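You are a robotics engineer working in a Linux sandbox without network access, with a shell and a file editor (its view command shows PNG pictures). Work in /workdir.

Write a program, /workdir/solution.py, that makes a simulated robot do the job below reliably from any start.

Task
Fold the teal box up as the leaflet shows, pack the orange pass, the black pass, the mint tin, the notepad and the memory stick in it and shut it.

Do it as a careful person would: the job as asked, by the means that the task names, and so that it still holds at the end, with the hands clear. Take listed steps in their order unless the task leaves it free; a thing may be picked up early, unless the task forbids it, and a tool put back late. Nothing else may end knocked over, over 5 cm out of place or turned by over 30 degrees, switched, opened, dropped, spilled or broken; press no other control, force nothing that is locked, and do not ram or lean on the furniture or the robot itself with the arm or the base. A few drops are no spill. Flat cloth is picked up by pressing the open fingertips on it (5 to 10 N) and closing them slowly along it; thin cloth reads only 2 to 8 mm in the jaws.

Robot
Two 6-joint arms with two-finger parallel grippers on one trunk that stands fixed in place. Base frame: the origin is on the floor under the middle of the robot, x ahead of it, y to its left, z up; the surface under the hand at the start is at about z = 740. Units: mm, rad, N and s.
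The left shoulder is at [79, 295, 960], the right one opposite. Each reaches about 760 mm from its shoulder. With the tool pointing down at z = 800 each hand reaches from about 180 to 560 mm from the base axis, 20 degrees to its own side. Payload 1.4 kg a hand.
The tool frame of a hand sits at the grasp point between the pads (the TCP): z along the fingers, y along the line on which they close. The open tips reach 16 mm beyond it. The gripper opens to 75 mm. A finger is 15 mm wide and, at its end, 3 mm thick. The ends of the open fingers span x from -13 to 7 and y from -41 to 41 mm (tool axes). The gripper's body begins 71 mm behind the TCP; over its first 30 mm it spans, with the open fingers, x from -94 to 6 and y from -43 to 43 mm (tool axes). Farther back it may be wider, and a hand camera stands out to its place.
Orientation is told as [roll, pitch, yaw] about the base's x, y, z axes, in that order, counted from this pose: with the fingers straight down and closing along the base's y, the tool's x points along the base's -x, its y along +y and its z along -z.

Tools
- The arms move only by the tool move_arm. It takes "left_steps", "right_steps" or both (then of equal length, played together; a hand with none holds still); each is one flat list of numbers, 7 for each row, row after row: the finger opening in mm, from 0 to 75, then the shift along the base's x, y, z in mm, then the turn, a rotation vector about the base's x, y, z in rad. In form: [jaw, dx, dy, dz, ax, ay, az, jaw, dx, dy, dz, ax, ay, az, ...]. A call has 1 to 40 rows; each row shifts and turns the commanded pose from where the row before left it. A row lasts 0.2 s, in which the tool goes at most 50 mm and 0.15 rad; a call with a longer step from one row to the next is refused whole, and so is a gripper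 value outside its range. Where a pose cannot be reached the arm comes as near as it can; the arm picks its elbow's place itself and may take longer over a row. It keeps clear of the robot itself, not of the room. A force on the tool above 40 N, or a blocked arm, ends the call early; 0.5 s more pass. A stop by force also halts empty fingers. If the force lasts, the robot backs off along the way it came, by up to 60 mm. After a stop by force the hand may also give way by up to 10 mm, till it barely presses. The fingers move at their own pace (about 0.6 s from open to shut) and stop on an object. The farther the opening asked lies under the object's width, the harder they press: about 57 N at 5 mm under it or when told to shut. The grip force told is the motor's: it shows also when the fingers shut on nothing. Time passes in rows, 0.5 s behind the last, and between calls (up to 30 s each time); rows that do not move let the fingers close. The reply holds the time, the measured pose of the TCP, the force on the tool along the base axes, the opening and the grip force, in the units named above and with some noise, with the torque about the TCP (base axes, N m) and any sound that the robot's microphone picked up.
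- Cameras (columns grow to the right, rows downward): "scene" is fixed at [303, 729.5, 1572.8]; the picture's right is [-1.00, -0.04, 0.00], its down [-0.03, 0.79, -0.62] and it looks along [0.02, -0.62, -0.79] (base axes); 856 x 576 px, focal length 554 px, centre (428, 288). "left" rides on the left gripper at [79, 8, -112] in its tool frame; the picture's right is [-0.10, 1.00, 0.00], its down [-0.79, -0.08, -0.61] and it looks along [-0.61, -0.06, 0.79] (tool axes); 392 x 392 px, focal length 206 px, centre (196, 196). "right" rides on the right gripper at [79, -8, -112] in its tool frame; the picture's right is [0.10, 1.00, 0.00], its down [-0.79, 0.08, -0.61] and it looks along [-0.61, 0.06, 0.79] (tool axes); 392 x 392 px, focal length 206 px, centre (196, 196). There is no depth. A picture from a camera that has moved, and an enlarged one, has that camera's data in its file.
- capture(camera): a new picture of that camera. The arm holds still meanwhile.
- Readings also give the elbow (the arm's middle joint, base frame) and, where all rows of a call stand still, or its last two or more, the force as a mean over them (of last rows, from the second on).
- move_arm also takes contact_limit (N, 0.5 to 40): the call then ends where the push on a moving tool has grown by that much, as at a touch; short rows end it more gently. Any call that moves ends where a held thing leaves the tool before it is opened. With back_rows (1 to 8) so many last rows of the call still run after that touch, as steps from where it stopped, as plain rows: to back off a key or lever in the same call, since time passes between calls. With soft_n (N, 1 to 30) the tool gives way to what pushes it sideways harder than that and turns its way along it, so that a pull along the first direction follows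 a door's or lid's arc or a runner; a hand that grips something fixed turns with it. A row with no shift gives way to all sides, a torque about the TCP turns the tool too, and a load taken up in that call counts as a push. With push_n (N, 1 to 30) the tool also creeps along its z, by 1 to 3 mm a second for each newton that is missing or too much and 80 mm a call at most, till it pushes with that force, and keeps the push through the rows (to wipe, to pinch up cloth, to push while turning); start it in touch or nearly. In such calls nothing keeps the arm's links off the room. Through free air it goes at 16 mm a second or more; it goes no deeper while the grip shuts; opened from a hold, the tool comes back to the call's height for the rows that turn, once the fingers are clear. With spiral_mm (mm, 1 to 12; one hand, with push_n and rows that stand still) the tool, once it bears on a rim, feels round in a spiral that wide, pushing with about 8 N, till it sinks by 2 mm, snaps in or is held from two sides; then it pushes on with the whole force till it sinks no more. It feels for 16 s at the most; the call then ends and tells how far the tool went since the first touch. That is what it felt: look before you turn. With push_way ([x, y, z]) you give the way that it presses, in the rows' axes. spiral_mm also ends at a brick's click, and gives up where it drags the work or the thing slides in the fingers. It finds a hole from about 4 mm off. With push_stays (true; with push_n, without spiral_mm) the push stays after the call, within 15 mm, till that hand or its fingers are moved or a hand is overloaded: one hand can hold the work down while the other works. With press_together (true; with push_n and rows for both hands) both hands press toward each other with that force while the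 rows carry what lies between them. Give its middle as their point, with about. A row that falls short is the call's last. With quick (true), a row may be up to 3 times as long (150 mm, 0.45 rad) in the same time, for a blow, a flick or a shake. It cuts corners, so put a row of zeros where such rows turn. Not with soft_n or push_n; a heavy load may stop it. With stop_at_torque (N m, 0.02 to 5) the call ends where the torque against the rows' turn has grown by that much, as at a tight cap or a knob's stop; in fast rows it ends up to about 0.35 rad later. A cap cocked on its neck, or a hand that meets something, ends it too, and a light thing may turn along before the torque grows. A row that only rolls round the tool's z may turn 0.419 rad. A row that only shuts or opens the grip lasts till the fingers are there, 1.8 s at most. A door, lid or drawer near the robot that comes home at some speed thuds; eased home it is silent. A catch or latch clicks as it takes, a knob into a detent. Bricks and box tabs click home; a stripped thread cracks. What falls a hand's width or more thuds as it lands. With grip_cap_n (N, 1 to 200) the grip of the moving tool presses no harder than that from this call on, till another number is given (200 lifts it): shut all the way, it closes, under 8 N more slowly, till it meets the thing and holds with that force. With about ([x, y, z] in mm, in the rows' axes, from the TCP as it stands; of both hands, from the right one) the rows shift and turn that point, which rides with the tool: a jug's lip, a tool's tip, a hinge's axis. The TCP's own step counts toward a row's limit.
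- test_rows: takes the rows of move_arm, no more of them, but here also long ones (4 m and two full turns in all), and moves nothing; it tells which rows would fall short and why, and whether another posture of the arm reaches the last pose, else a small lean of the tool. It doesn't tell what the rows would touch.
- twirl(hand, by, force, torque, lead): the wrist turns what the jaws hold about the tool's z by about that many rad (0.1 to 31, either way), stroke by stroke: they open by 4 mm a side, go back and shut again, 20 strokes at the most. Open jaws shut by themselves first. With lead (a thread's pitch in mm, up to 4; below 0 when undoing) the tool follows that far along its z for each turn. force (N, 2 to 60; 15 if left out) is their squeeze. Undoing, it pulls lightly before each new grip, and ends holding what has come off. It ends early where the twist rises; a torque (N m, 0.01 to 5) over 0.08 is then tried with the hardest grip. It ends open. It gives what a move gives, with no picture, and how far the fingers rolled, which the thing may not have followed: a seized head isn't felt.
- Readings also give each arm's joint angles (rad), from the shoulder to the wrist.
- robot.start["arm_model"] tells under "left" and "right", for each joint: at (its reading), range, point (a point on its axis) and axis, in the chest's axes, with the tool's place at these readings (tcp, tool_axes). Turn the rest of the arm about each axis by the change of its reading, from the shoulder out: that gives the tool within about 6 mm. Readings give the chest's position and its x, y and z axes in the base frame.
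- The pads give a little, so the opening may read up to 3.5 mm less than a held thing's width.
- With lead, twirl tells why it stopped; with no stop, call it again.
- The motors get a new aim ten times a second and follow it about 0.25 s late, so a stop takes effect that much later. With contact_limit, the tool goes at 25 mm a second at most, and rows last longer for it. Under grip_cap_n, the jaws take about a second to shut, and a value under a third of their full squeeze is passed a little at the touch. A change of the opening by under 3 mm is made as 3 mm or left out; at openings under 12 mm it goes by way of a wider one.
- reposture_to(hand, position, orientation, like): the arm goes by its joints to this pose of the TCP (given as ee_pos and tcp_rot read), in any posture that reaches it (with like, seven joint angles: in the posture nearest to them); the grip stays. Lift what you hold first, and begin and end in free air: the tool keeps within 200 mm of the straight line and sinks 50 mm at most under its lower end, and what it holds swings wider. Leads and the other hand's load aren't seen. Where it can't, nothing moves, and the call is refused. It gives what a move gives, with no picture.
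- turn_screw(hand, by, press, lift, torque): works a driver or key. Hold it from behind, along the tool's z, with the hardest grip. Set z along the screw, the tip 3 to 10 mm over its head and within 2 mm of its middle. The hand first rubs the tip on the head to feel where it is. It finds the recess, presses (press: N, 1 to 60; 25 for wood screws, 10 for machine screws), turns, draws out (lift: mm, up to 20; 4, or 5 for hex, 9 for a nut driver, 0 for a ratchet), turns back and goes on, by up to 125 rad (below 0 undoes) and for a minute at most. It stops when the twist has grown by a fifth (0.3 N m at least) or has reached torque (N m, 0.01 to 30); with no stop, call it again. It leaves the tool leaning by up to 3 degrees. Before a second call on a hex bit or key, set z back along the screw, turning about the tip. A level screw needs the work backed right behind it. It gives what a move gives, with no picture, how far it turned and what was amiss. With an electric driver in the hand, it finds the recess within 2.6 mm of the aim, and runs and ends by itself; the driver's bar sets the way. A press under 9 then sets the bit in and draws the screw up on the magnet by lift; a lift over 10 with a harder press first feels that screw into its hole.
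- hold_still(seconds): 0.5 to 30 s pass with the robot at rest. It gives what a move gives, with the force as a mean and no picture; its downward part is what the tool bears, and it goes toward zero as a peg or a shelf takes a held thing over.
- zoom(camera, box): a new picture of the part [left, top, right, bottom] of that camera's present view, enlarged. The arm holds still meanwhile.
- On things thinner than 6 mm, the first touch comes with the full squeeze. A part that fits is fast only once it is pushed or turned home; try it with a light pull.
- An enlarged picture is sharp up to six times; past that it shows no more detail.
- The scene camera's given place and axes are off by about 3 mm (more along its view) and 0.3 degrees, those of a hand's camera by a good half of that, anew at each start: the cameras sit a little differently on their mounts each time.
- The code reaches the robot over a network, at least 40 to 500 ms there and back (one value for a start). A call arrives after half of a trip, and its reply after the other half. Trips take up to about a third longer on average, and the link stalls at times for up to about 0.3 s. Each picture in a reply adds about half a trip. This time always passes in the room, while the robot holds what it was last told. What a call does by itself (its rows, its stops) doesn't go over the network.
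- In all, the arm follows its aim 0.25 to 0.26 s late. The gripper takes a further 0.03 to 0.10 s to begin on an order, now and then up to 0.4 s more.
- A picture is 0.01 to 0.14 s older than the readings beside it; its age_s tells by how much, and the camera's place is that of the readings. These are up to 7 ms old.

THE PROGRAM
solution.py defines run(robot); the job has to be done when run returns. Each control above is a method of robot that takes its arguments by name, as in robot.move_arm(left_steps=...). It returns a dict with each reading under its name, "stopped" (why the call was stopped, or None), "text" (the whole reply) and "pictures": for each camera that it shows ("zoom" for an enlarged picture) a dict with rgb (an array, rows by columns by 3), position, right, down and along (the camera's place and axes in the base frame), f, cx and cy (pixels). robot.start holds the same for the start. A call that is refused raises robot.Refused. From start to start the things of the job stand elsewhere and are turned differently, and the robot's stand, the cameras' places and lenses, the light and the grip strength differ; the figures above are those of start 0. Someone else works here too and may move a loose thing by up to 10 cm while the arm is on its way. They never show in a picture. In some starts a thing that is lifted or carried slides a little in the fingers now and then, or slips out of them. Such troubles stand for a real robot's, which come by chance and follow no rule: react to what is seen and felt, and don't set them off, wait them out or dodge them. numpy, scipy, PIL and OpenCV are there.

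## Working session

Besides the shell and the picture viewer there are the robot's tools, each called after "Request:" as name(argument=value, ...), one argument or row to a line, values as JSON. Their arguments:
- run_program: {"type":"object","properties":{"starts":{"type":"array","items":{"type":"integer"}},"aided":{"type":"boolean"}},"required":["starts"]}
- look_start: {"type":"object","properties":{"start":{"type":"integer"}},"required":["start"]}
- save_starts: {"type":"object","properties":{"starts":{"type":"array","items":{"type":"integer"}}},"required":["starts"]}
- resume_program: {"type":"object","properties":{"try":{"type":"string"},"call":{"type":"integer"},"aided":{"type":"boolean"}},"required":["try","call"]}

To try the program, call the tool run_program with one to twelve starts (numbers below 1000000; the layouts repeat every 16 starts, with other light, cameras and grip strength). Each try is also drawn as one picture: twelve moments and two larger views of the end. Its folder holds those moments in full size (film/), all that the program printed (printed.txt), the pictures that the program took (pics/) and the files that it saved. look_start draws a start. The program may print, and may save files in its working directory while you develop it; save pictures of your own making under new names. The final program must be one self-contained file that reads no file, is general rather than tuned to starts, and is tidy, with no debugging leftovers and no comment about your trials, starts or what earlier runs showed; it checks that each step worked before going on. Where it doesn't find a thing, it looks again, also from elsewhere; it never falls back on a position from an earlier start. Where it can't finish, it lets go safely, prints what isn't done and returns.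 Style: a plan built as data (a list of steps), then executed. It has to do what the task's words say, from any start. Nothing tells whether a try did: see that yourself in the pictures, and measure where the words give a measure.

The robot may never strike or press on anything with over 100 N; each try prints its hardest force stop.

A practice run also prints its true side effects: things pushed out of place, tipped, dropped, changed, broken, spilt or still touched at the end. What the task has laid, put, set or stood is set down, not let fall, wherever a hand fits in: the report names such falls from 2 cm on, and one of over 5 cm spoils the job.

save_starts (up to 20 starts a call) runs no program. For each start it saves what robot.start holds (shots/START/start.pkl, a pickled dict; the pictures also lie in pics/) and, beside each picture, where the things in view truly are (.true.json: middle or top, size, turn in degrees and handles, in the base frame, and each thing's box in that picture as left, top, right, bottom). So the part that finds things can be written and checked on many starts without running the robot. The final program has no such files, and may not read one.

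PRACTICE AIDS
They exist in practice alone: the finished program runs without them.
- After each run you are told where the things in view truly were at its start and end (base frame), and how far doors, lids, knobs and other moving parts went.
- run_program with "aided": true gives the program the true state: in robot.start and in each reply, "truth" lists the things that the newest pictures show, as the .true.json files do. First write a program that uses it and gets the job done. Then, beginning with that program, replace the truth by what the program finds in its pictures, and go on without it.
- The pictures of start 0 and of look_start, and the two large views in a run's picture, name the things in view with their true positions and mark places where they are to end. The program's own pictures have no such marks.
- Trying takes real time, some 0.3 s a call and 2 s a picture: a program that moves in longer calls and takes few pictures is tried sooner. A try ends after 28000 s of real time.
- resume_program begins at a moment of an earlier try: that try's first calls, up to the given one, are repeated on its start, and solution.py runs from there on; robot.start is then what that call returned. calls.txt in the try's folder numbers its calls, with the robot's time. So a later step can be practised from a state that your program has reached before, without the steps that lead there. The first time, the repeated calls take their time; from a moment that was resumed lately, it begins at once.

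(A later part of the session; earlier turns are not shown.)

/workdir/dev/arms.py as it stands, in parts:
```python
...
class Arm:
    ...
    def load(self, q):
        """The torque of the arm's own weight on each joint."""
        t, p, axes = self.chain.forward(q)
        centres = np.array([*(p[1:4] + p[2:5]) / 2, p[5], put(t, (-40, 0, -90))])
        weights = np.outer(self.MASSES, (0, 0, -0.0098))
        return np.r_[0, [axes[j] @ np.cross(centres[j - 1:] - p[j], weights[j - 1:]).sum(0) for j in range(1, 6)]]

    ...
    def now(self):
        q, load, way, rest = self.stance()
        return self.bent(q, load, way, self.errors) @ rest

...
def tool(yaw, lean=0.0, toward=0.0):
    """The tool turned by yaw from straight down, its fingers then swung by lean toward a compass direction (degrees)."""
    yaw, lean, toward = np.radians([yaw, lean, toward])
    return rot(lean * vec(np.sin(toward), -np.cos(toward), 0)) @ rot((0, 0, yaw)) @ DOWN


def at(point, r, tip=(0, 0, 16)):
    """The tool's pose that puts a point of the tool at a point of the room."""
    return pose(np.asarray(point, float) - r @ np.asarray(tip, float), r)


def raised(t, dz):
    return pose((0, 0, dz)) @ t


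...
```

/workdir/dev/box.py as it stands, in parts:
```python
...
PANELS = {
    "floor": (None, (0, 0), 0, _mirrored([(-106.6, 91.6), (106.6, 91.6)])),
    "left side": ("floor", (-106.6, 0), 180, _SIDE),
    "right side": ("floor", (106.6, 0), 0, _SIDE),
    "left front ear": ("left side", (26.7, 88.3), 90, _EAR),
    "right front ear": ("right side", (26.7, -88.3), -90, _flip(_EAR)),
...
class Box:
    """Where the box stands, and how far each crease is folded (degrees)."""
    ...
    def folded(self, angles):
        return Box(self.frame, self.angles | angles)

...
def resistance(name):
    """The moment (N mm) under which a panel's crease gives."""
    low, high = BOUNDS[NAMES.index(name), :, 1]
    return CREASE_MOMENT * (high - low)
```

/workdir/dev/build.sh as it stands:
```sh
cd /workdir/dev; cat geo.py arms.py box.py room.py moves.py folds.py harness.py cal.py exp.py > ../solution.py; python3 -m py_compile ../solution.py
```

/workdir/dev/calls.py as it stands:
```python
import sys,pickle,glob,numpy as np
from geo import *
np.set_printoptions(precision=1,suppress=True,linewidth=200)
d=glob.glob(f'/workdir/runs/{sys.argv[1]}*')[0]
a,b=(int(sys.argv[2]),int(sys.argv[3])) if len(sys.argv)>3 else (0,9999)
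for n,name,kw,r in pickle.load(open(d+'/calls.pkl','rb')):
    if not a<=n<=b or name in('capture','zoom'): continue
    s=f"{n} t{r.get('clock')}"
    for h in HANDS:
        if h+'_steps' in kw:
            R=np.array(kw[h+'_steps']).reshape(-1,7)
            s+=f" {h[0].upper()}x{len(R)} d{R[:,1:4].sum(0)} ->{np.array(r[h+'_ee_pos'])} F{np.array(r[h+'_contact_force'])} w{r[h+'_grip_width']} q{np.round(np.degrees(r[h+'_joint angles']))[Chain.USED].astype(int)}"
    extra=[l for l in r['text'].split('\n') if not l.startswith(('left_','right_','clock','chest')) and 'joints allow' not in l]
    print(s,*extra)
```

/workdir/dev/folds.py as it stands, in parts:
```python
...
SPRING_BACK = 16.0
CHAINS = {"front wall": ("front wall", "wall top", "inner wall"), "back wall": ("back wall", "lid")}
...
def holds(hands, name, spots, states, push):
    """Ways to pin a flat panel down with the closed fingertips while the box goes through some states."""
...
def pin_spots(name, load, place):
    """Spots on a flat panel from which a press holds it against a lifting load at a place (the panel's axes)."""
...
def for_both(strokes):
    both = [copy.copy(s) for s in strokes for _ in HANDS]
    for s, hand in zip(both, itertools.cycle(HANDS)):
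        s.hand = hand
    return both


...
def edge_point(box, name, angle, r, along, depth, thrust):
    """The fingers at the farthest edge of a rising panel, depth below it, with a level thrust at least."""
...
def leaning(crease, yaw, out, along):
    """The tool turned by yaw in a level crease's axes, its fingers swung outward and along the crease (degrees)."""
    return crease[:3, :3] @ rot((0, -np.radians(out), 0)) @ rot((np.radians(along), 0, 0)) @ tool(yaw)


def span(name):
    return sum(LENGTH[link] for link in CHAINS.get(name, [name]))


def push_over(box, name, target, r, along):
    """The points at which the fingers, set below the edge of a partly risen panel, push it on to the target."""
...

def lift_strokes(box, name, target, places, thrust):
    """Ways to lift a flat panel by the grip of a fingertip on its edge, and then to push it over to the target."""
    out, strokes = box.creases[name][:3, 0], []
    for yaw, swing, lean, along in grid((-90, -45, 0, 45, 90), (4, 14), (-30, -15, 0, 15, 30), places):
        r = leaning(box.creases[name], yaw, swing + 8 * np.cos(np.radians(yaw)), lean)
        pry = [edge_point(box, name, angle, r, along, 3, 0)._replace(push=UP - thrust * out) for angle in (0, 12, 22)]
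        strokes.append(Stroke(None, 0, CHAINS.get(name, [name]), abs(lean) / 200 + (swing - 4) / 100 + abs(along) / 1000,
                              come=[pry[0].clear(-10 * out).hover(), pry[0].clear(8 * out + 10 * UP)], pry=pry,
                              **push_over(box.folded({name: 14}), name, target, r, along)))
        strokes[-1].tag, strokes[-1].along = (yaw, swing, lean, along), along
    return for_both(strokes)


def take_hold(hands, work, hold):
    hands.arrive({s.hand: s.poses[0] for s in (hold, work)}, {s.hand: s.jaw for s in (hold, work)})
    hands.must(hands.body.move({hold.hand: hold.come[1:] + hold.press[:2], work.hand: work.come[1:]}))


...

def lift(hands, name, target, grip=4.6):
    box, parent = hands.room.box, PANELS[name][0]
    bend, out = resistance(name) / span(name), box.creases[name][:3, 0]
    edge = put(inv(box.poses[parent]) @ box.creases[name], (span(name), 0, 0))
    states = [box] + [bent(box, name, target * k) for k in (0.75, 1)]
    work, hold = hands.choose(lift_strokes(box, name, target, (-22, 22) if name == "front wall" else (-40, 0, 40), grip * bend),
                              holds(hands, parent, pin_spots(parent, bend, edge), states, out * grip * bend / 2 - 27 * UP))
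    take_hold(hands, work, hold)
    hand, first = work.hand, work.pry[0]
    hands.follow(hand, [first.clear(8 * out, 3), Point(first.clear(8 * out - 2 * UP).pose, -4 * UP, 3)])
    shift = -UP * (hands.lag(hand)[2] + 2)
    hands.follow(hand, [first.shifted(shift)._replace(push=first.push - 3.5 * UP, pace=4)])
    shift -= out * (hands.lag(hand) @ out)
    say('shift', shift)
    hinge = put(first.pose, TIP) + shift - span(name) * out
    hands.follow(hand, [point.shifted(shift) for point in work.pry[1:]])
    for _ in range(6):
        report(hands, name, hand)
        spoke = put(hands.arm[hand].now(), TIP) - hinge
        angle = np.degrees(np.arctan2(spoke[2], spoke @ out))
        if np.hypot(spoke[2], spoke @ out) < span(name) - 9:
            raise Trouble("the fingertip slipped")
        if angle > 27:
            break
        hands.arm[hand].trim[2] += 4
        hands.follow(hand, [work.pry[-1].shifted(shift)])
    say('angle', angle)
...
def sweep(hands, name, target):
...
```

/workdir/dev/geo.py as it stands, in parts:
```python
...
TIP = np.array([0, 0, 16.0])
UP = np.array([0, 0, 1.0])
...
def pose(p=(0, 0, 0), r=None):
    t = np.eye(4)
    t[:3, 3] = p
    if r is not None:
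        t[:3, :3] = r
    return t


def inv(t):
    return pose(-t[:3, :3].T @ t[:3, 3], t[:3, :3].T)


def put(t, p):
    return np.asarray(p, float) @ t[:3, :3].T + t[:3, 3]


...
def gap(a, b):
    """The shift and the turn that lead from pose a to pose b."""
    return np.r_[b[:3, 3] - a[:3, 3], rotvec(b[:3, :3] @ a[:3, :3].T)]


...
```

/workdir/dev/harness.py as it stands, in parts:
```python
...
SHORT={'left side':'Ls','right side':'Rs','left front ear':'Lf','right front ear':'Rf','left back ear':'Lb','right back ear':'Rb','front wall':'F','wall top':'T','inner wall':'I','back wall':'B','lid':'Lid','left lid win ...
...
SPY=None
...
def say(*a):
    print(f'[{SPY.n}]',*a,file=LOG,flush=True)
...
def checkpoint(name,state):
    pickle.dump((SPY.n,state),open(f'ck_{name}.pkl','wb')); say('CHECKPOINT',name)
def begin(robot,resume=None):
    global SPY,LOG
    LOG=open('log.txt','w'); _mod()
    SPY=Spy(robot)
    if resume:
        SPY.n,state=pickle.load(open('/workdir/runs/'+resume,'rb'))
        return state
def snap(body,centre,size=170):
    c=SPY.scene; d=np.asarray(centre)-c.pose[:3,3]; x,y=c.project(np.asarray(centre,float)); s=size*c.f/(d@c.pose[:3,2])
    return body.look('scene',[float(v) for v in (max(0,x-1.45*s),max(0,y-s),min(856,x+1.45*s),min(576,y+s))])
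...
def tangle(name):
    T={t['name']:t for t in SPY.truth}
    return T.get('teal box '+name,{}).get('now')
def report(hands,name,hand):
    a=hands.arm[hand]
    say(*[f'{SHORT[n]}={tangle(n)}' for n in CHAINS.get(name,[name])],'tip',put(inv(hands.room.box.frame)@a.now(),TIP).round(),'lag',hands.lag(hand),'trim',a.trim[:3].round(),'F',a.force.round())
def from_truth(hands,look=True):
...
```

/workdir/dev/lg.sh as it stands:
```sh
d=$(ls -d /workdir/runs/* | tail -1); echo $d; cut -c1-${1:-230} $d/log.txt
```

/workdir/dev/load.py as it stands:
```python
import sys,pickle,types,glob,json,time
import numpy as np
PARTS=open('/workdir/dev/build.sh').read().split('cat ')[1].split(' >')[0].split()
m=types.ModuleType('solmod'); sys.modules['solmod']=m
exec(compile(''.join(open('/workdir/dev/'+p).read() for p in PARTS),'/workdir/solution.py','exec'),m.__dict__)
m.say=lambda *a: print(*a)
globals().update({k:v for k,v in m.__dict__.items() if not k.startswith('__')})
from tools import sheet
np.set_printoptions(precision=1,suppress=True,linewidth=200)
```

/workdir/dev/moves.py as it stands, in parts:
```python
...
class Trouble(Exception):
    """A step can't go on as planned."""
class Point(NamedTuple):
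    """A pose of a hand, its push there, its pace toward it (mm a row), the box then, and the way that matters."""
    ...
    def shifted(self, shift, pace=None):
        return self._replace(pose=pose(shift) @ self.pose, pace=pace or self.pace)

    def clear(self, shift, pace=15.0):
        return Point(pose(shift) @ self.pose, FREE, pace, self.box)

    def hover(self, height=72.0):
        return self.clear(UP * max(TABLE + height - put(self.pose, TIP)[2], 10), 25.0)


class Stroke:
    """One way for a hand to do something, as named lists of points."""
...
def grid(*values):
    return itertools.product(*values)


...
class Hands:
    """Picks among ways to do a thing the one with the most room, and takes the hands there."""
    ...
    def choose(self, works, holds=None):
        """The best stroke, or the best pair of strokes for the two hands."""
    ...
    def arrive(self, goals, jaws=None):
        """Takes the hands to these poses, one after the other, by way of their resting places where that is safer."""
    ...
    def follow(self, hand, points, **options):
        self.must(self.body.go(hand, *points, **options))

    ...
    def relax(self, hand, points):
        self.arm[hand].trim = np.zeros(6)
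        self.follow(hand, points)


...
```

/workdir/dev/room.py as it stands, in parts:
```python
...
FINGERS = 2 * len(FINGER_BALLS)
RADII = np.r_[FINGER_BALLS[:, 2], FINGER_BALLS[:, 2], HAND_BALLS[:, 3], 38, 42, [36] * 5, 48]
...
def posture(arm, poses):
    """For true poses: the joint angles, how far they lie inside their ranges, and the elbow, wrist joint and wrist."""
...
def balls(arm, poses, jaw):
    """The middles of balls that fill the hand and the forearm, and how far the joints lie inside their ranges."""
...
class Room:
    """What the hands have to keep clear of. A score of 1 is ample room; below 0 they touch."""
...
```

```bash
cd /workdir/dev
python3 - <<'E'
s=open('folds.py').read()
a=s.index('def lift_strokes('); b=s.index('def take_hold(')
s=s[:a]+'''def lift_strokes(box, name, target, places, thrust):
    """Ways to lift a flat panel by the grip of an overhanging fingertip on its edge, and then to push it over."""
    crease, strokes = box.creases[name], []
    out = crease[:3, 0]
    for yaw, swing, lean, along in grid((-90, 90), (4, 16), (-30, -15, 0, 15, 30), places):
        pry = [edge_point(box, name, angle, leaning(crease, yaw, 18 + angle / 5, lean), along, 3, 0)._replace(push=UP - thrust * out)
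               for angle in (0, 6, 12, 18, 23, 27)]
        r = leaning(crease, yaw, swing, lean)
        strokes.append(Stroke(None, 0, CHAINS.get(name, [name]), abs(lean) / 200 + (swing - 4) / 100 + abs(along) / 1000,
                              come=[pry[0].clear(-10 * out).hover(), pry[0].clear(8 * out + 10 * UP)], pry=pry,
                              **push_over(box.folded({name: 11}), name, target, r, along)))
        strokes[-1].tag, strokes[-1].along = (yaw, swing, lean, along), along
    return for_both(strokes)


'''+s[b:]
a=s.index("    hands.follow(hand, [point.shifted(shift) for point in work.pry[1:]])"); b=s.index("    report(hands, name, hand)\n    for point in parts")
s=s[:a]+'''    for point in work.pry[1:] + work.pry[-1:] * 4:
        hands.follow(hand, [point.shifted(shift)])
        report(hands, name, hand)
        lag = hands.lag(hand)
        if lag @ out > 12:
            raise Trouble("the fingertip slipped")
        if point is work.pry[-1] and lag[2] < 1.5:
            break
        hands.arm[hand].trim[2] += np.clip(lag[2] / 2, -2, 2)
    angle = 27 - np.degrees(lag[2] / span(name))
    parts = push_over(box.folded({name: angle - SPRING_BACK}), name, target, work.over[0].pose[:3, :3], work.along)
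    hands.relax(hand, [point.shifted(shift) for point in [work.pry[-1].clear(-lag[2] * UP + 8 * out, 8)] + parts["again"]])
'''+s[b:]
s=s.replace("grip=4.6","grip=3.4").replace("    hinge = put(first.pose, TIP) + shift - span(name) * out\n","")
open('folds.py','w').write(s)
E
cat > exp.py <<'E'

def main(robot):
    body,frame,v=begin(robot,'007_start0/ck_cal.pkl'); SPY.scene=v; body.robot=SPY
    hands=Hands(body,Room(Box(frame))); hands.room.far=595
    from_truth(hands)
    for name in ('right side','left side'):
        lift(hands,name,110); from_truth(hands); checkpoint(SHORT[name],(hands,v))
    for name in ('left front ear','right front ear','left back ear','right back ear'):
        sweep(hands,name,108); from_truth(hands); checkpoint(SHORT[name],(hands,v))
E
sh build.sh
```

```text
(no output)
```

Request:
resume_program(
  try="runs/007_start0",
  call=40,
  aided=true,
)

```text
start 0: the program ran to its end; ended at 74 s after 10 calls; force stops 1, the hardest at 40 N; side effects: welcome is still touched; picture: runs/024_start0/film.png
truly, at the start (base frame, mm): teal box middle [365.0, -128.0, 741.0], turned -2.0 degrees; orange pass middle [271.0, -389.0, 748.0], turned -129.0 degrees; teal box inside top [365.0, -126.0, 743.0], turned -2.0 degrees; black pass middle [449.0, -418.0, 748.0], turned 164.0 degrees; mint tin middle [298.0, 353.0, 749.0], turned -4.0 degrees; notepad middle [403.0, 476.0, 749.0], turned -64.0 degrees; memory stick middle [384.0, 349.0, 749.0], turned 103.0 degrees; teal box lid flap middle [379.0, 212.0, 741.0], turned to 0.0 degrees (shut 90.0, open 0.0); teal box lid middle [374.0, 104.0, 741.0], turned to 0.0 degrees (shut 90.0, open 0.0); teal box right lid wing middle [497.0, 102.0, 741.0], turned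 to 0.0 degrees (shut 90.0, open 0.0); teal box left lid wing middle [252.0, 112.0, 741.0], turned to 0.0 degrees (shut 90.0, open 0.0); teal box left side middle [232.0, -122.0, 741.0], turned to 0.0 degrees (shut 90.0, open 0.0); teal box left back ear middle [237.0, -5.0, 741.0], turned to 0.0 degrees (shut 90.0, open 0.0); teal box back wall middle [370.0, -9.0, 741.0], turned to -0.0 degrees (shut 90.0, open 0.0); teal box left front ear middle [227.0, -239.0, 741.0], turned to -0.0 degrees (shut 90.0, open 0.0); teal box right back ear middle [502.0, -16.0, 741.0], turned to 0.0 degrees (shut 90.0, open 0.0)
truly, at the end (base frame, mm): teal box middle [365.0, -128.0, 741.0], turned -2.0 degrees; orange pass middle [271.0, -389.0, 748.0], turned -129.0 degrees; teal box inside top [365.0, -126.0, 743.0], turned -2.0 degrees; black pass middle [449.0, -418.0, 748.0], turned 164.0 degrees; mint tin middle [298.0, 353.0, 749.0], turned -4.0 degrees; notepad middle [403.0, 476.0, 749.0], turned -64.0 degrees; memory stick middle [384.0, 349.0, 749.0], turned 103.0 degrees; teal box right side middle [498.0, -134.0, 742.0], turned to 0.0 degrees (shut 90.0, open 0.0); teal box right front ear middle [493.0, -251.0, 742.0], turned to 0.1 degrees (shut 90.0, open 0.0); teal box back wall middle [370.0, -10.0, 741.0], turned to 0.0 degrees (shut 90.0, open 0.0); teal box left side middle [232.0, -122.0, 742.0], turned to 0.0 degrees (shut 90.0, open 0.0); teal box left back ear middle [237.0, -5.0, 742.0], turned to 0.0 degrees (shut 90.0, open 0.0); teal box front wall middle [360.0, -246.0, 742.0], turned to 0.1 degrees (shut 90.0, open 0.0); teal box right back ear middle [503.0, -16.0, 742.0], turned to 0.6 degrees (shut 90.0, open 0.0); teal box wall top middle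 [358.0, -276.0, 742.0], turned to -0.0 degrees (shut 90.0, open 0.0); teal box left front ear middle [227.0, -239.0, 742.0], turned to 0.0 degrees (shut 90.0, open 0.0)
truly, parts that move: teal box lid flap turns from 90 (shut) to 0 (open) degrees: 0 at the start, 0 to 0 on the way, 0 at the end; teal box lid turns from 90 (shut) to 0 (open) degrees: 0 at the start, 0 to 0 on the way, 0 at the end; teal box right lid wing turns from 90 (shut) to 0 (open) degrees: 0 at the start, 0 to 0 on the way, 0 at the end; teal box left lid wing turns from 90 (shut) to 0 (open) degrees: 0 at the start, 0 to 0 on the way, 0 at the end; teal box left side turns from 90 (shut) to 0 (open) degrees: 0 at the start, 0 to 0 on the way, 0 at the end; teal box left back ear turns from 90 (shut) to 0 (open) degrees: 0 at the start, 0 to 0 on the way, 0 at the end; teal box back wall turns from 90 (shut) to 0 (open) degrees: -0 at the start, -0 to -0 on the way, 0 at the end; teal box left front ear turns from 90 (shut) to 0 (open) degrees: -0 at the start, -0 to -0 on the way, 0 at the end
EXC
```

```bash
sh /workdir/dev/lg.sh 200
```

```text
/workdir/runs/024_start0
[41] TRUTH box [365.0, -128.0, 741.0] y-2 t0 Ls0 Lf-0 Rf-0 F-0 T-0 I-0 Lw0 Fl0
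[41] choose 0.91 right [-90   4   0 -40] 1.00 left [-26.  21. -90.  18. -25.] 1.00
[41] route 0.22
[46] shift [ 2.4 -0.1 -0.6]
[47] Rs=1.1 tip [165. -40.   3.] lag [-0.5  0.1  2.8] trim [0. 0. 0.] F [10.  0. -2.]
[48] Rs=8.4 tip [164. -40.  10.] lag [-0.4 -0.1  1.7] trim [0. 0. 1.] F [12.  1. -2.]
[49] Rs=13.7 tip [163. -40.  15.] lag [-0.6  0.1  2.1] trim [0. 0. 2.] F [12. -0. -2.]
[50] STOP stopped in row 1 (right hand): the force on the tool passed its limit at 40 N (the readings are from after the stop); the commanded pose is now the measured one []
Traceback (most recent call last):
  File "solution.py", line 1014, in run
    main(robot)
    ~~~~^^^^^^^
  File "solution.py", line 1093, in main
    lift(hands,name,110); from_truth(hands); checkpoint(SHORT[name],(hands,v))
    ~~~~^^^^^^^^^^^^^^^^
  File "solution.py", line 912, in lift
    hands.follow(hand, [point.shifted(shift)])
    ~~~~~~~~~~~~^^^^^^^^^^^^^^^^^^^^^^^^^^^^^^
  File "solution.py", line 747, in follow
    self.must(self.body.go(hand, *points, **options))
    ~~~~~~~~~^^^^^^^^^^^^^^^^^^^^^^^^^^^^^^^^^^^^^^^^
  File "solution.py", line 744, in must
    raise Trouble(f"the arm was stopped ({stopped})")
solmod.Trouble: the arm was stopped (stopped in row 1 (right hand): the force on the tool passed its limit at 40 N (the readings are from after the stop); the commanded pose is now the measured one)
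```

```bash
cd /workdir/dev; python3 calls.py 024 45; python3 calls.py 023 58 65
```

```text
42 t57.6 Lx20 d[  76.6 -581.5 -161.7] ->[ 337.4 -106.4  829.6] F[-0.2  1.1 -0.1] w0.0 q[ 58  40  87  36  83 -88]
43 t62.2 Rx20 d[ 245.2  291.5 -179.8] ->[ 506.3 -171.5  818.4] F[ 6.   1.2 -0.4] w0.0 q[13 37 94 36 97 99]
44 t65.7 Lx14 d[ -41.5   97.3 -159.7] ->[331.9 -96.1 751.3] F[-6.   0.8 29.1] w0.0 q[ 58  48  92  25  83 -88] Rx14 d[ 22.8  -1.8 -56.8] ->[ 527.4 -172.6  757.5] F[-1.8 -0.4  0.3] w0.0 q[12 48 91 28 96 98]
45 t67.7 Rx7 d[-21.3  -5.1 -32.2] ->[ 524.  -172.9  744.9] F[-1.9 -0.6  5.2] w0.0 q[12 49 92 26 96 98]
46 t69.5 Rx6 d[-82.6   3.8 -12.6] ->[ 513.4 -169.2  744.4] F[10.1 -2.3  4.9] w0.0 q[13 47 95 25 96 98]
47 t70.5 Rx2 d[17.7  3.4 13.8] ->[ 514.4 -169.8  745.9] F[10.5  0.1 -1.9] w0.0 q[13 47 96 24 97 99]
48 t71.6 Rx2 d[ 0.  -0.1  5.5] ->[ 513.3 -169.7  751.7] F[11.5  0.9 -2. ] w0.0 q[13 45 98 22 97 99]
49 t72.6 Rx2 d[-0.7  0.   4.8] ->[ 512.2 -169.8  756.1] F[11.8 -0.4 -1.9] w0.0 q[ 14  44 100  20  98  99]
50 t73.6 Rx1 d[-0.9  0.   4.2] ->[ 488.2 -170.8  751.2] F[ 1.3 -0.2  0.3] w0.0 q[ 14  43 102  23  97  99] stops so far: 1, the hardest at 40 N stopped in row 1 (right hand): the force on the tool passed its limit at 40 N (the readings are from after the stop); the commanded pose is now the measured one
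58 t85.8 Rx1 d[ 0.6 -1.6  3.1] ->[ 514.2 -168.9  745.7] F[ 8.5 -1.4 -2. ] w0.0 q[13 47 96 23 97 99]
59 t86.5 Rx1 d[-0.3 -1.   4.1] ->[ 514.1 -169.   749.5] F[10.   0.5 -1.5] w0.0 q[13 46 96 23 97 99]
60 t87.4 Rx1 d[-1.9 -0.6  2.9] ->[ 513.4 -169.2  751.9] F[ 9.3 -0.1 -0.7] w0.0 q[13 46 96 24 96 99]
61 t88.2 Rx1 d[-3.  -0.5  2.6] ->[ 512.  -169.3  755.4] F[ 5.9 -0.3 -0.9] w0.0 q[13 45 97 24 96 99]
62 t89.0 Rx1 d[-1.5  0.2  2.7] ->[ 511.8 -169.3  757.2] F[10.2  0.5 -2.1] w0.0 q[13 44 98 24 96 99]
63 t89.8 Rx1 d[-0.8  0.9  3.5] ->[ 510.2 -169.8  760.9] F[10.2  0.2 -2.9] w0.0 q[13 44 98 24 96 99]
64 t90.6 Rx1 d[-1.2  1.5  3. ] ->[ 509.2 -169.8  764.7] F[10.5 -0.9 -2. ] w0.0 q[13 43 98 25 96 99]
65 t91.4 Rx1 d[-1.2  0.7  2.2] ->[ 507.5 -169.9  767.9] F[12.8 -1.4 -2.3] w0.0 q[13 43 98 25 96 99]
```

```bash
cd /workdir/dev; cat > exp.py <<'E'

def trial(hands,name,variants):
    box=hands.room.box; out=box.creases[name][:3,0]; parent=PANELS[name][0]; bend=resistance(name)/span(name)
    edge = put(inv(box.poses[parent]) @ box.creases[name], (span(name), 0, 0))
    W=[s for s in lift_strokes(box,name,110,(-30,0,30),10) if abs(s.tag[2])<20]
    work,hold=hands.choose(W,holds(hands,parent,pin_spots(parent,bend,edge),[box,box],2*bend*out-27*UP))
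    take_hold(hands,work,hold); hand=work.hand; yaw,_,lean,along=work.tag
    snap(hands.body,put(box.poses[name],(25,0,0)),70)
    a=hands.arm[hand]
    for swing,co,T in variants:
        P=lambda an: edge_point(box,name,an,leaning(box.creases[name],yaw,swing+co*min(an,24),lean),along,3,0)._replace(push=UP-T*bend*out)
        first=P(0); ok=True; s=f'{name} {swing} {co} {T}'
        try:
            hands.arrive({hand:first.clear(-5*out).hover().pose})
            hands.follow(hand,[first.clear(8*out+10*UP),first.clear(8 * out, 3), Point(first.clear(8 * out - 2 * UP).pose, -4 * UP, 3)])
            shift = -UP * (hands.lag(hand)[2] + 2)
            hands.follow(hand, [first.shifted(shift)._replace(push=first.push - 5 * UP, pace=4)])
            s+=f' z{hands.lag(hand)[2]:.1f}'
            shift -= out * (hands.lag(hand) @ out)
            s+=f' shift {shift@out:.1f} {shift[2]:.1f} F {a.force@out:.0f} {a.force[2]:.0f}:'
            for an in range(4,44,4):
                p=P(an).shifted(shift); hands.follow(hand,[p]); t=tangle(name) or 0
                lag=hands.lag(hand); a.trim[2]+=np.clip(lag[2]*.5,-2,1.5)
                s+=f' | {t:.0f} c{put(a.now(),TIP)[2]-put(P(t).shifted(shift).pose,TIP)[2]:.1f} {a.force@out:.0f},{a.force[2]:.0f}'
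                if lag@out>12: ok=False; break
                if t>25: break
        except Trouble: ok=False; s+=' STOP'
        a.trim[:]=0
        if ok: hands.relax(hand,[P(an).clear(9*out,6)])
        hands.relax(hand,[Point(a.now() if not ok else a.goal).hover()]); say(s,'->',tangle(name))
        if ok: break
    hands.relax(hold.hand,[hold.come[1]]+hold.leave); from_truth(hands)

def main(robot):
    body,frame,v=begin(robot,'007_start0/ck_cal.pkl'); SPY.scene=v; body.robot=SPY
    hands=Hands(body,Room(Box(frame))); hands.room.far=595
    for name,V in (('right side',[(2,1,4),(8,1,4),(8,1,5.5)]),('left side',[(8,1,4),(2,1,4),(8,1,5.5)]),('right lid wing',[(-4,1,4),(2,1,4),(8,1,4)]),('left lid wing',[(8,1,3),(8,1,4)]),('lid flap',[(4,1,4),(8,1,4)])):
        try: trial(hands,name,V)
        except Trouble as e: say(name,e)
E
sh build.sh
```

```text
(no output)
```

Request:
resume_program(
  try="runs/007_start0",
  call=40,
  aided=true,
)

```text
start 0: the program ran to its end; ended at 232 s after 99 calls; force stops 0; side effects: none; picture: runs/025_start0/film.png
truly, at the start (base frame, mm): teal box middle [365.0, -128.0, 741.0], turned -2.0 degrees; orange pass middle [271.0, -389.0, 748.0], turned -129.0 degrees; teal box inside top [365.0, -126.0, 743.0], turned -2.0 degrees; black pass middle [449.0, -418.0, 748.0], turned 164.0 degrees; mint tin middle [298.0, 353.0, 749.0], turned -4.0 degrees; notepad middle [403.0, 476.0, 749.0], turned -64.0 degrees; memory stick middle [384.0, 349.0, 749.0], turned 103.0 degrees; teal box lid flap middle [379.0, 212.0, 741.0], turned to 0.0 degrees (shut 90.0, open 0.0); teal box lid middle [374.0, 104.0, 741.0], turned to 0.0 degrees (shut 90.0, open 0.0); teal box right lid wing middle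 [497.0, 102.0, 741.0], turned to 0.0 degrees (shut 90.0, open 0.0); teal box left lid wing middle [252.0, 112.0, 741.0], turned to 0.0 degrees (shut 90.0, open 0.0); teal box left side middle [232.0, -122.0, 741.0], turned to 0.0 degrees (shut 90.0, open 0.0); teal box left back ear middle [237.0, -5.0, 741.0], turned to 0.0 degrees (shut 90.0, open 0.0); teal box back wall middle [370.0, -9.0, 741.0], turned to -0.0 degrees (shut 90.0, open 0.0); teal box left front ear middle [227.0, -239.0, 741.0], turned to -0.0 degrees (shut 90.0, open 0.0); teal box right back ear middle [502.0, -16.0, 741.0], turned to 0.0 degrees (shut 90.0, open 0.0)
truly, at the end (base frame, mm): teal box middle [367.0, -122.0, 742.0], turned -2.0 degrees; black pass middle [449.0, -418.0, 748.0], turned 164.0 degrees; mint tin middle [298.0, 353.0, 749.0], turned -4.0 degrees; notepad middle [403.0, 476.0, 749.0], turned -64.0 degrees; memory stick middle [384.0, 349.0, 749.0], turned 103.0 degrees; teal box lid flap middle [381.0, 217.0, 745.0], turned to 8.5 degrees (shut 90.0, open 0.0); teal box lid middle [376.0, 109.0, 741.0], turned to -0.0 degrees (shut 90.0, open 0.0); teal box back wall middle [372.0, -4.0, 741.0], turned to -0.0 degrees (shut 90.0, open 0.0); teal box right lid wing middle [499.0, 108.0, 744.0], turned to 8.2 degrees (shut 90.0, open 0.0); teal box right back ear middle [505.0, -10.0, 744.0], turned to 0.0 degrees (shut 90.0, open 0.0); teal box left lid wing middle [254.0, 118.0, 742.0], turned to 0.0 degrees (shut 90.0, open 0.0); teal box left back ear middle [239.0, 1.0, 742.0], turned to 0.0 degrees (shut 90.0, open 0.0); teal box right side middle [500.0, -127.0, 744.0], turned to 5.7 degrees (shut 90.0, open 0.0); teal box left side middle [234.0, -116.0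, 742.0], turned to 0.0 degrees (shut 90.0, open 0.0); teal box front wall middle [362.0, -240.0, 742.0], turned to 0.0 degrees (shut 90.0, open 0.0); welcome box leaflet middle [731.0, 2.0, 873.0], turned -103.0 degrees
truly, parts that move: teal box lid flap turns from 90 (shut) to 0 (open) degrees: 0 at the start, 0 to 27.4 on the way, 8.5 at the end; teal box lid turns from 90 (shut) to 0 (open) degrees: 0 at the start, 0 to 0 on the way, -0 at the end; teal box right lid wing turns from 90 (shut) to 0 (open) degrees: 0 at the start, 0 to 31.5 on the way, 8.2 at the end; teal box left lid wing turns from 90 (shut) to 0 (open) degrees: 0 at the start, 0 to 9.9 on the way, 0 at the end; teal box left side turns from 90 (shut) to 0 (open) degrees: 0 at the start, 0 to 0 on the way, 0 at the end; teal box left back ear turns from 90 (shut) to 0 (open) degrees: 0 at the start, 0 to 0 on the way, 0 at the end; teal box back wall turns from 90 (shut) to 0 (open) degrees: -0 at the start, -0 to -0 on the way, -0 at the end; teal box left front ear turns from 90 (shut) to 0 (open) degrees: -0 at the start, -0 to -0 on the way, -0 at the end
```

```bash
sh /workdir/dev/lg.sh 300
```

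```text
/workdir/runs/025_start0
[40] choose 0.91 right [-90   4   0 -30] 0.99 left [-26.  21. -90.  18.  25.] 1.00
[40] route 0.22
[55] right side 2 1 4 z-1.1 shift 1.6 1.3 F 3 6: | 0 c-0.0 16,-3 | 6 c0.2 14,-2 | 9 c0.1 13,-2 | 14 c0.2 13,-1 | 20 c-0.1 9,0 | 26 c0.5 12,-1 -> 5.6
[57] TRUTH box [365.0, -128.0, 742.0] y-3 t0 Ls0 Rs6 Lf-0 Rf0 Lb0 Rb0 F0 T-0 B0
[57] choose 0.26 left [ 90  16  15 -30] 0.65 right [ 26. -21.   0.  18.  70.] 1.00
[63] STOP None ["left  row 10 (row 10: the arm would meet the robot's body; short by 5.0 mm and 0.017 rad)"]
[64] left side 8 1 4 STOP -> 0.0
[66] STOP None ["left  row 3 (row 3: the arm would meet the robot's body; short by 5.0 mm and 0.0 rad)"]
[67] left side 2 1 4 STOP -> 0.0
[67] route 0.23
[69] STOP None ["left  row 5 (row 5: the arm would meet the robot's body; short by 4.0 mm and 0.0 rad)"]
[70] left side 8 1 5.5 STOP -> 0.0
[72] TRUTH box [365.0, -128.0, 742.0] y-3 t0 Ls0 Rs6 Lf-0 Rf0 Lb0 F0 T-0 I-0 B0
[72] choose 0.85 left [ 90   4 -15  30] 1.00 right [ 68.  24.  45.  18. -25.] 1.00
[87] right lid wing -4 1 4 z-0.8 shift 1.7 0.8 F 13 6: | 0 c1.0 13,2 | 0 c1.7 14,1 | 4 c2.1 14,-1 | 8 c2.9 16,-4 | 13 c2.9 17,-3 | 21 c2.6 13,-2 | 6 c0.4 3,2 -> 6.0
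[99] right lid wing 2 1 4 z-0.9 shift 1.4 0.2 F 13 8: | 6 c-2.8 14,2 | 8 c-2.4 13,1 | 13 c-2.1 14,-0 | 18 c-1.7 13,-0 | 22 c-1.4 14,-2 | 25 c-1.2 13,1 | 32 c-1.0 12,0 -> 8.2
[101] TRUTH box [365.0, -128.0, 742.0] y-2 t0 Ls0 Lb0 Rb0 B-0 Lid0 Lw0 Rw8 Fl0
[101] choose 0.43 left [ 90   4  15 -30] 0.72 right [ 68. -24.   0.  34.  25.] 1.00
[114] left lid wing 8 1 3 z-0.2 shift 0.4 -0.5 F 11 4: | 2 c0.0 9,-0 | 7 c0.2 13,-1 | 10 c0.9 12,0 | 0 c14.2 2,1 -> 0.2
[119] left lid wing 8 1 4 z0.1 shift 0.9 -0.6 F 8 4: | 0 c11.7 -2,-2 -> 0.0
[121] TRUTH box [365.0, -128.0, 742.0] y-3 t0 Ls0 Rs6 Lb0 Rb0 B-0 Lid0 Lw0 Rw8 Fl0
[121] choose 0.92 left [-90   4   0   0] 1.00 right [ 68. -24. -90.  34.  25.] 1.00
[121] route 0.21
[137] lid flap 4 1 4 z-0.6 shift 9.4 0.1 F 18 2: | 4 c0.5 14,-0 | 8 c0.7 14,1 | 10 c1.2 15,1 | 14 c1.4 15,1 | 19 c1.7 15,1 | 27 c1.8 17,4 -> 8.5
[139] TRUTH box [367.0, -122.0, 742.0] y-2 t0 Ls0 Rs6 Lb0 Rb0 B-0 Lid-0 Lw0 Rw8 Fl8
```

```bash
cd /workdir/dev
cat > exp.py <<'E'

def main(robot):
    import re
    body,frame,v=begin(robot,'007_start0/ck_cal.pkl'); SPY.scene=v; body.robot=SPY
    out=[]
    for hand in ('left','right'):
      a=body.arm[hand]
      for y in (-100,0,100,200) if hand=='left' else (-100,):
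        for z in (742,812):
          for yaw in (-135,-90,-45,0,45,90):
            for lean,tw in ((0,0),(20,180)):
                r=tool(yaw*a.side,lean,tw); p=at((330,y,z),r)
                if posture(a,np.array([p,pose((-130,0,0))@p]))[1].min()<0.05: continue
                rows=[0,*map(float,gap(a.told,raised(p,100))),0,0,0,-100,0,0,0]+[0,-20,0,0,0,0,0]*11
                t=SPY.test_rows(**{hand+'_steps':rows})['text']
                out.append((hand,y,z,yaw*a.side,lean,t))
    pickle.dump(out,open('probe.pkl','wb'))
    say(len(out),out[0],out[5])
E
sh build.sh
```

```text
(no output)
```

Request:
resume_program(
  try="runs/007_start0",
  call=40,
)

```text
start 0: the program ran to its end; ended at 59 s after 89 calls; force stops 0; side effects: none; picture: runs/026_start0/film.png
truly, at the start (base frame, mm): teal box middle [365.0, -128.0, 741.0], turned -2.0 degrees; orange pass middle [271.0, -389.0, 748.0], turned -129.0 degrees; teal box inside top [365.0, -126.0, 743.0], turned -2.0 degrees; black pass middle [449.0, -418.0, 748.0], turned 164.0 degrees; mint tin middle [298.0, 353.0, 749.0], turned -4.0 degrees; notepad middle [403.0, 476.0, 749.0], turned -64.0 degrees; memory stick middle [384.0, 349.0, 749.0], turned 103.0 degrees; teal box lid flap middle [379.0, 212.0, 741.0], turned to 0.0 degrees (shut 90.0, open 0.0); teal box lid middle [374.0, 104.0, 741.0], turned to 0.0 degrees (shut 90.0, open 0.0); teal box right lid wing middle [497.0, 102.0, 741.0], turned to 0.0 degrees (shut 90.0, open 0.0); teal box left lid wing middle [252.0, 112.0, 741.0], turned to 0.0 degrees (shut 90.0, open 0.0); teal box left side middle [232.0, -122.0, 741.0], turned to 0.0 degrees (shut 90.0, open 0.0); teal box left back ear middle [237.0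, -5.0, 741.0], turned to 0.0 degrees (shut 90.0, open 0.0); teal box back wall middle [370.0, -9.0, 741.0], turned to -0.0 degrees (shut 90.0, open 0.0); teal box left front ear middle [227.0, -239.0, 741.0], turned to -0.0 degrees (shut 90.0, open 0.0); teal box right back ear middle [502.0, -16.0, 741.0], turned to 0.0 degrees (shut 90.0, open 0.0)
truly, at the end (base frame, mm): teal box middle [365.0, -128.0, 741.0], turned -2.0 degrees; orange pass middle [271.0, -389.0, 748.0], turned -129.0 degrees; teal box inside top [365.0, -126.0, 743.0], turned -2.0 degrees; black pass middle [449.0, -418.0, 748.0], turned 164.0 degrees; mint tin middle [298.0, 353.0, 749.0], turned -4.0 degrees; notepad middle [403.0, 476.0, 749.0], turned -64.0 degrees; memory stick middle [384.0, 349.0, 749.0], turned 103.0 degrees; teal box inner wall middle [357.0, -305.0, 741.0], turned to -0.0 degrees (shut 90.0, open 0.0); teal box wall top middle [358.0, -276.0, 741.0], turned to -0.0 degrees (shut 90.0, open 0.0); teal box left front ear middle [227.0, -239.0, 741.0], turned to -0.0 degrees (shut 90.0, open 0.0); teal box front wall middle [360.0, -246.0, 741.0], turned to -0.0 degrees (shut 90.0, open 0.0); teal box lid flap middle [379.0, 212.0, 741.0], turned to 0.0 degrees (shut 90.0, open 0.0); green lanyard head middle [300.0, -789.0, 795.0], turned -90.0 degrees; teal box right front ear middle [493.0, -251.0, 741.0], turned to -0.0 degrees (shut 90.0, open 0.0); teal box left side middle [232.0, -122.0, 741.0], turned to 0.0 degrees (shut 90.0, open 0.0); teal box left lid wing middle [252.0, 112.0, 741.0], turned to 0.0 degrees (shut 90.0, open 0.0)
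truly, parts that move: teal box lid flap turns from 90 (shut) to 0 (open) degrees: 0 at the start, 0 to 0 on the way, 0 at the end; teal box lid turns from 90 (shut) to 0 (open) degrees: 0 at the start, 0 to 0 on the way, 0 at the end; teal box right lid wing turns from 90 (shut) to 0 (open) degrees: 0 at the start, 0 to 0 on the way, 0 at the end; teal box left lid wing turns from 90 (shut) to 0 (open) degrees: 0 at the start, 0 to 0 on the way, 0 at the end; teal box left side turns from 90 (shut) to 0 (open) degrees: 0 at the start, 0 to 0 on the way, 0 at the end; teal box left back ear turns from 90 (shut) to 0 (open) degrees: 0 at the start, 0 to 0 on the way, 0 at the end; teal box back wall turns from 90 (shut) to 0 (open) degrees: -0 at the start, -0 to -0 on the way, -0 at the end; teal box left front ear turns from 90 (shut) to 0 (open) degrees: -0 at the start, -0 to -0 on the way, -0 at the end
```

```bash
sh /workdir/dev/lg.sh 1800
```

```text
/workdir/runs/026_start0
[129] 89 ('left', -100, 742, -135, 0, "left hand would fall short: row 5, 6, 7, 8, 9, 10, 11, 12, 13 (row 5: the arm would meet the robot's body; short by 4.0 mm and 0.0 rad; no clear posture reaches the last pose from here)") ('left', 0, 742, -135, 0, "left hand would fall short: row 5, 6, 7, 8, 9, 10, 11, 12, 13 (row 5: the arm would meet the robot's body; short by 4.0 mm and 0.0 rad; no clear posture reaches the last pose from here)")
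```

```bash
cd /workdir/dev; cat > t3.py <<'E'
from load import *
import re
n,(body,frame,v)=pickle.load(open('/workdir/runs/007_start0/ck_cal.pkl','rb'))
for hand,y,z,yaw,lean,t in pickle.load(open('/workdir/runs/026_start0/probe.pkl','rb')):
    k=re.search(r'\(row (\d+): ([^;]*); short by ([\d.]+) mm',t)
    if not k: print(hand,y,z,yaw,lean,t[:80]); continue
    if y not in(-100,100): continue
    x=330-20*(int(k[1])-2)+float(k[3]); a=body.arm[hand]
    p=at((x,y,z),tool(yaw,lean,180)); c,_=balls(a,p,0)
    X,Y,Z=c.T; d=np.hypot(np.maximum(X-140,0),np.maximum(np.abs(Z-880)-30,0))-RADII; i=d.argmin()
    print(hand[0],y,z,yaw,lean,'x',x,k[2][-12:],'gap',d[i].round(),'ball',i-FINGERS,c[i].round())
E
python3 t3.py
```

```text
l -100 742 -135 0 x 274.0 robot's body gap 35.0 ball 0 [ 188. -138.  833.]
l -100 742 0 0 x 170.0 robot's body gap -24.0 ball 19 [  86. -100.  880.]
l -100 742 45 0 x 213.0 robot's body gap -10.0 ball 19 [ 154. -159.  880.]
l -100 812 -135 0 x 370.0 he shoulder) gap 118.0 ball 27 [ 202.   81. 1064.]
l -100 812 45 0 x 205.0 robot's body gap 16.0 ball 19 [ 146. -159.  950.]
l 100 742 -135 0 x 274.0 robot's body gap 35.0 ball 0 [188.  62. 833.]
l 100 742 -135 20 x 243.0 robot's body gap 37.0 ball 0 [193.  62. 857.]
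l 100 742 -90 0 x 228.0 robot's body gap 41.0 ball 0 [194.  12. 833.]
l 100 742 -90 20 x 200.0 robot's body gap 44.0 ball 0 [199.  12. 839.]
l 100 742 -45 0 x 213.0 robot's body gap -10.0 ball 19 [154. 159. 880.]
l 100 742 -45 20 x 188.0 robot's body gap 15.0 ball 19 [179. 159. 892.]
l 100 742 0 0 x 172.0 robot's body gap -24.0 ball 19 [ 88. 100. 880.]
l 100 742 0 20 x 153.0 robot's body gap -24.0 ball 19 [121. 100. 900.]
l 100 742 45 0 x 212.0 robot's body gap -11.0 ball 19 [153.  41. 880.]
l 100 742 45 20 x 188.0 robot's body gap 15.0 ball 19 [179.  41. 892.]
l 100 812 -135 0 x 234.0 robot's body gap -8.0 ball 0 [148.  62. 903.]
l 100 812 -135 20 x 204.0 robot's body gap 6.0 ball 0 [154.  62. 927.]
l 100 812 -90 0 x 218.0 robot's body gap 28.0 ball 0 [184.  12. 903.]
l 100 812 -90 20 x 356.0 he shoulder) gap 197.0 ball 27 [ 238.  179. 1134.]
l 100 812 -45 0 x 204.0 robot's body gap 16.0 ball 19 [145. 159. 950.]
l 100 812 -45 20 x 367.0 he shoulder) gap 185.0 ball 27 [ 267.  180. 1105.]
l 100 812 0 0 x 172.0 robot's body gap 16.0 ball 19 [ 88. 100. 950.]
l 100 812 0 20 x 361.0 he shoulder) gap 175.0 ball 19 [329. 100. 970.]
l 100 812 45 0 x 204.0 robot's body gap 16.0 ball 19 [145.  41. 950.]
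l 100 812 45 20 x 195.0 robot's body gap 46.0 ball 19 [186.  41. 962.]
r -100 742 135 0 x 274.0 robot's body gap 35.0 ball 2 [188. -62. 833.]
r -100 742 135 20 x 242.0 robot's body gap 36.0 ball 2 [192. -62. 857.]
r -100 742 90 0 x 227.0 robot's body gap 40.0 ball 2 [193. -12. 833.]
r -100 742 90 20 x 200.0 robot's body gap 44.0 ball 2 [199. -12. 839.]
r -100 742 45 0 x 212.0 robot's body gap -11.0 ball 19 [ 153. -159.  880.]
r -100 742 45 20 x 188.0 robot's body gap 15.0 ball 19 [ 179. -159.  892.]
r -100 742 0 0 x 172.0 robot's body gap -24.0 ball 19 [  88. -100.  880.]
r -100 742 0 20 x 154.0 robot's body gap -24.0 ball 19 [ 122. -100.  900.]
r -100 742 -45 0 x 211.0 robot's body gap -12.0 ball 19 [152. -41. 880.]
r -100 742 -45 20 x 187.0 robot's body gap 14.0 ball 19 [178. -41. 892.]
r -100 812 135 0 x 234.0 robot's body gap -8.0 ball 2 [148. -62. 903.]
r -100 812 135 20 x 204.0 robot's body gap 6.0 ball 2 [154. -62. 927.]
r -100 812 90 0 x 217.0 robot's body gap 27.0 ball 2 [183. -12. 903.]
r -100 812 90 20 x 357.0 he shoulder) gap 182.0 ball 27 [ 235. -179. 1119.]
r -100 812 45 0 x 203.0 robot's body gap 16.0 ball 19 [ 144. -159.  950.]
r -100 812 45 20 x 371.0 he shoulder) gap 163.0 ball 27 [ 265. -181. 1079.]
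r -100 812 0 0 x 172.0 robot's body gap 16.0 ball 19 [  88. -100.  950.]
r -100 812 0 20 x 362.0 he shoulder) gap 174.0 ball 27 [ 265. -198. 1094.]
r -100 812 -45 0 x 203.0 robot's body gap 16.0 ball 19 [144. -41. 950.]
r -100 812 -45 20 x 195.0 robot's body gap 46.0 ball 19 [186. -41. 962.]
```

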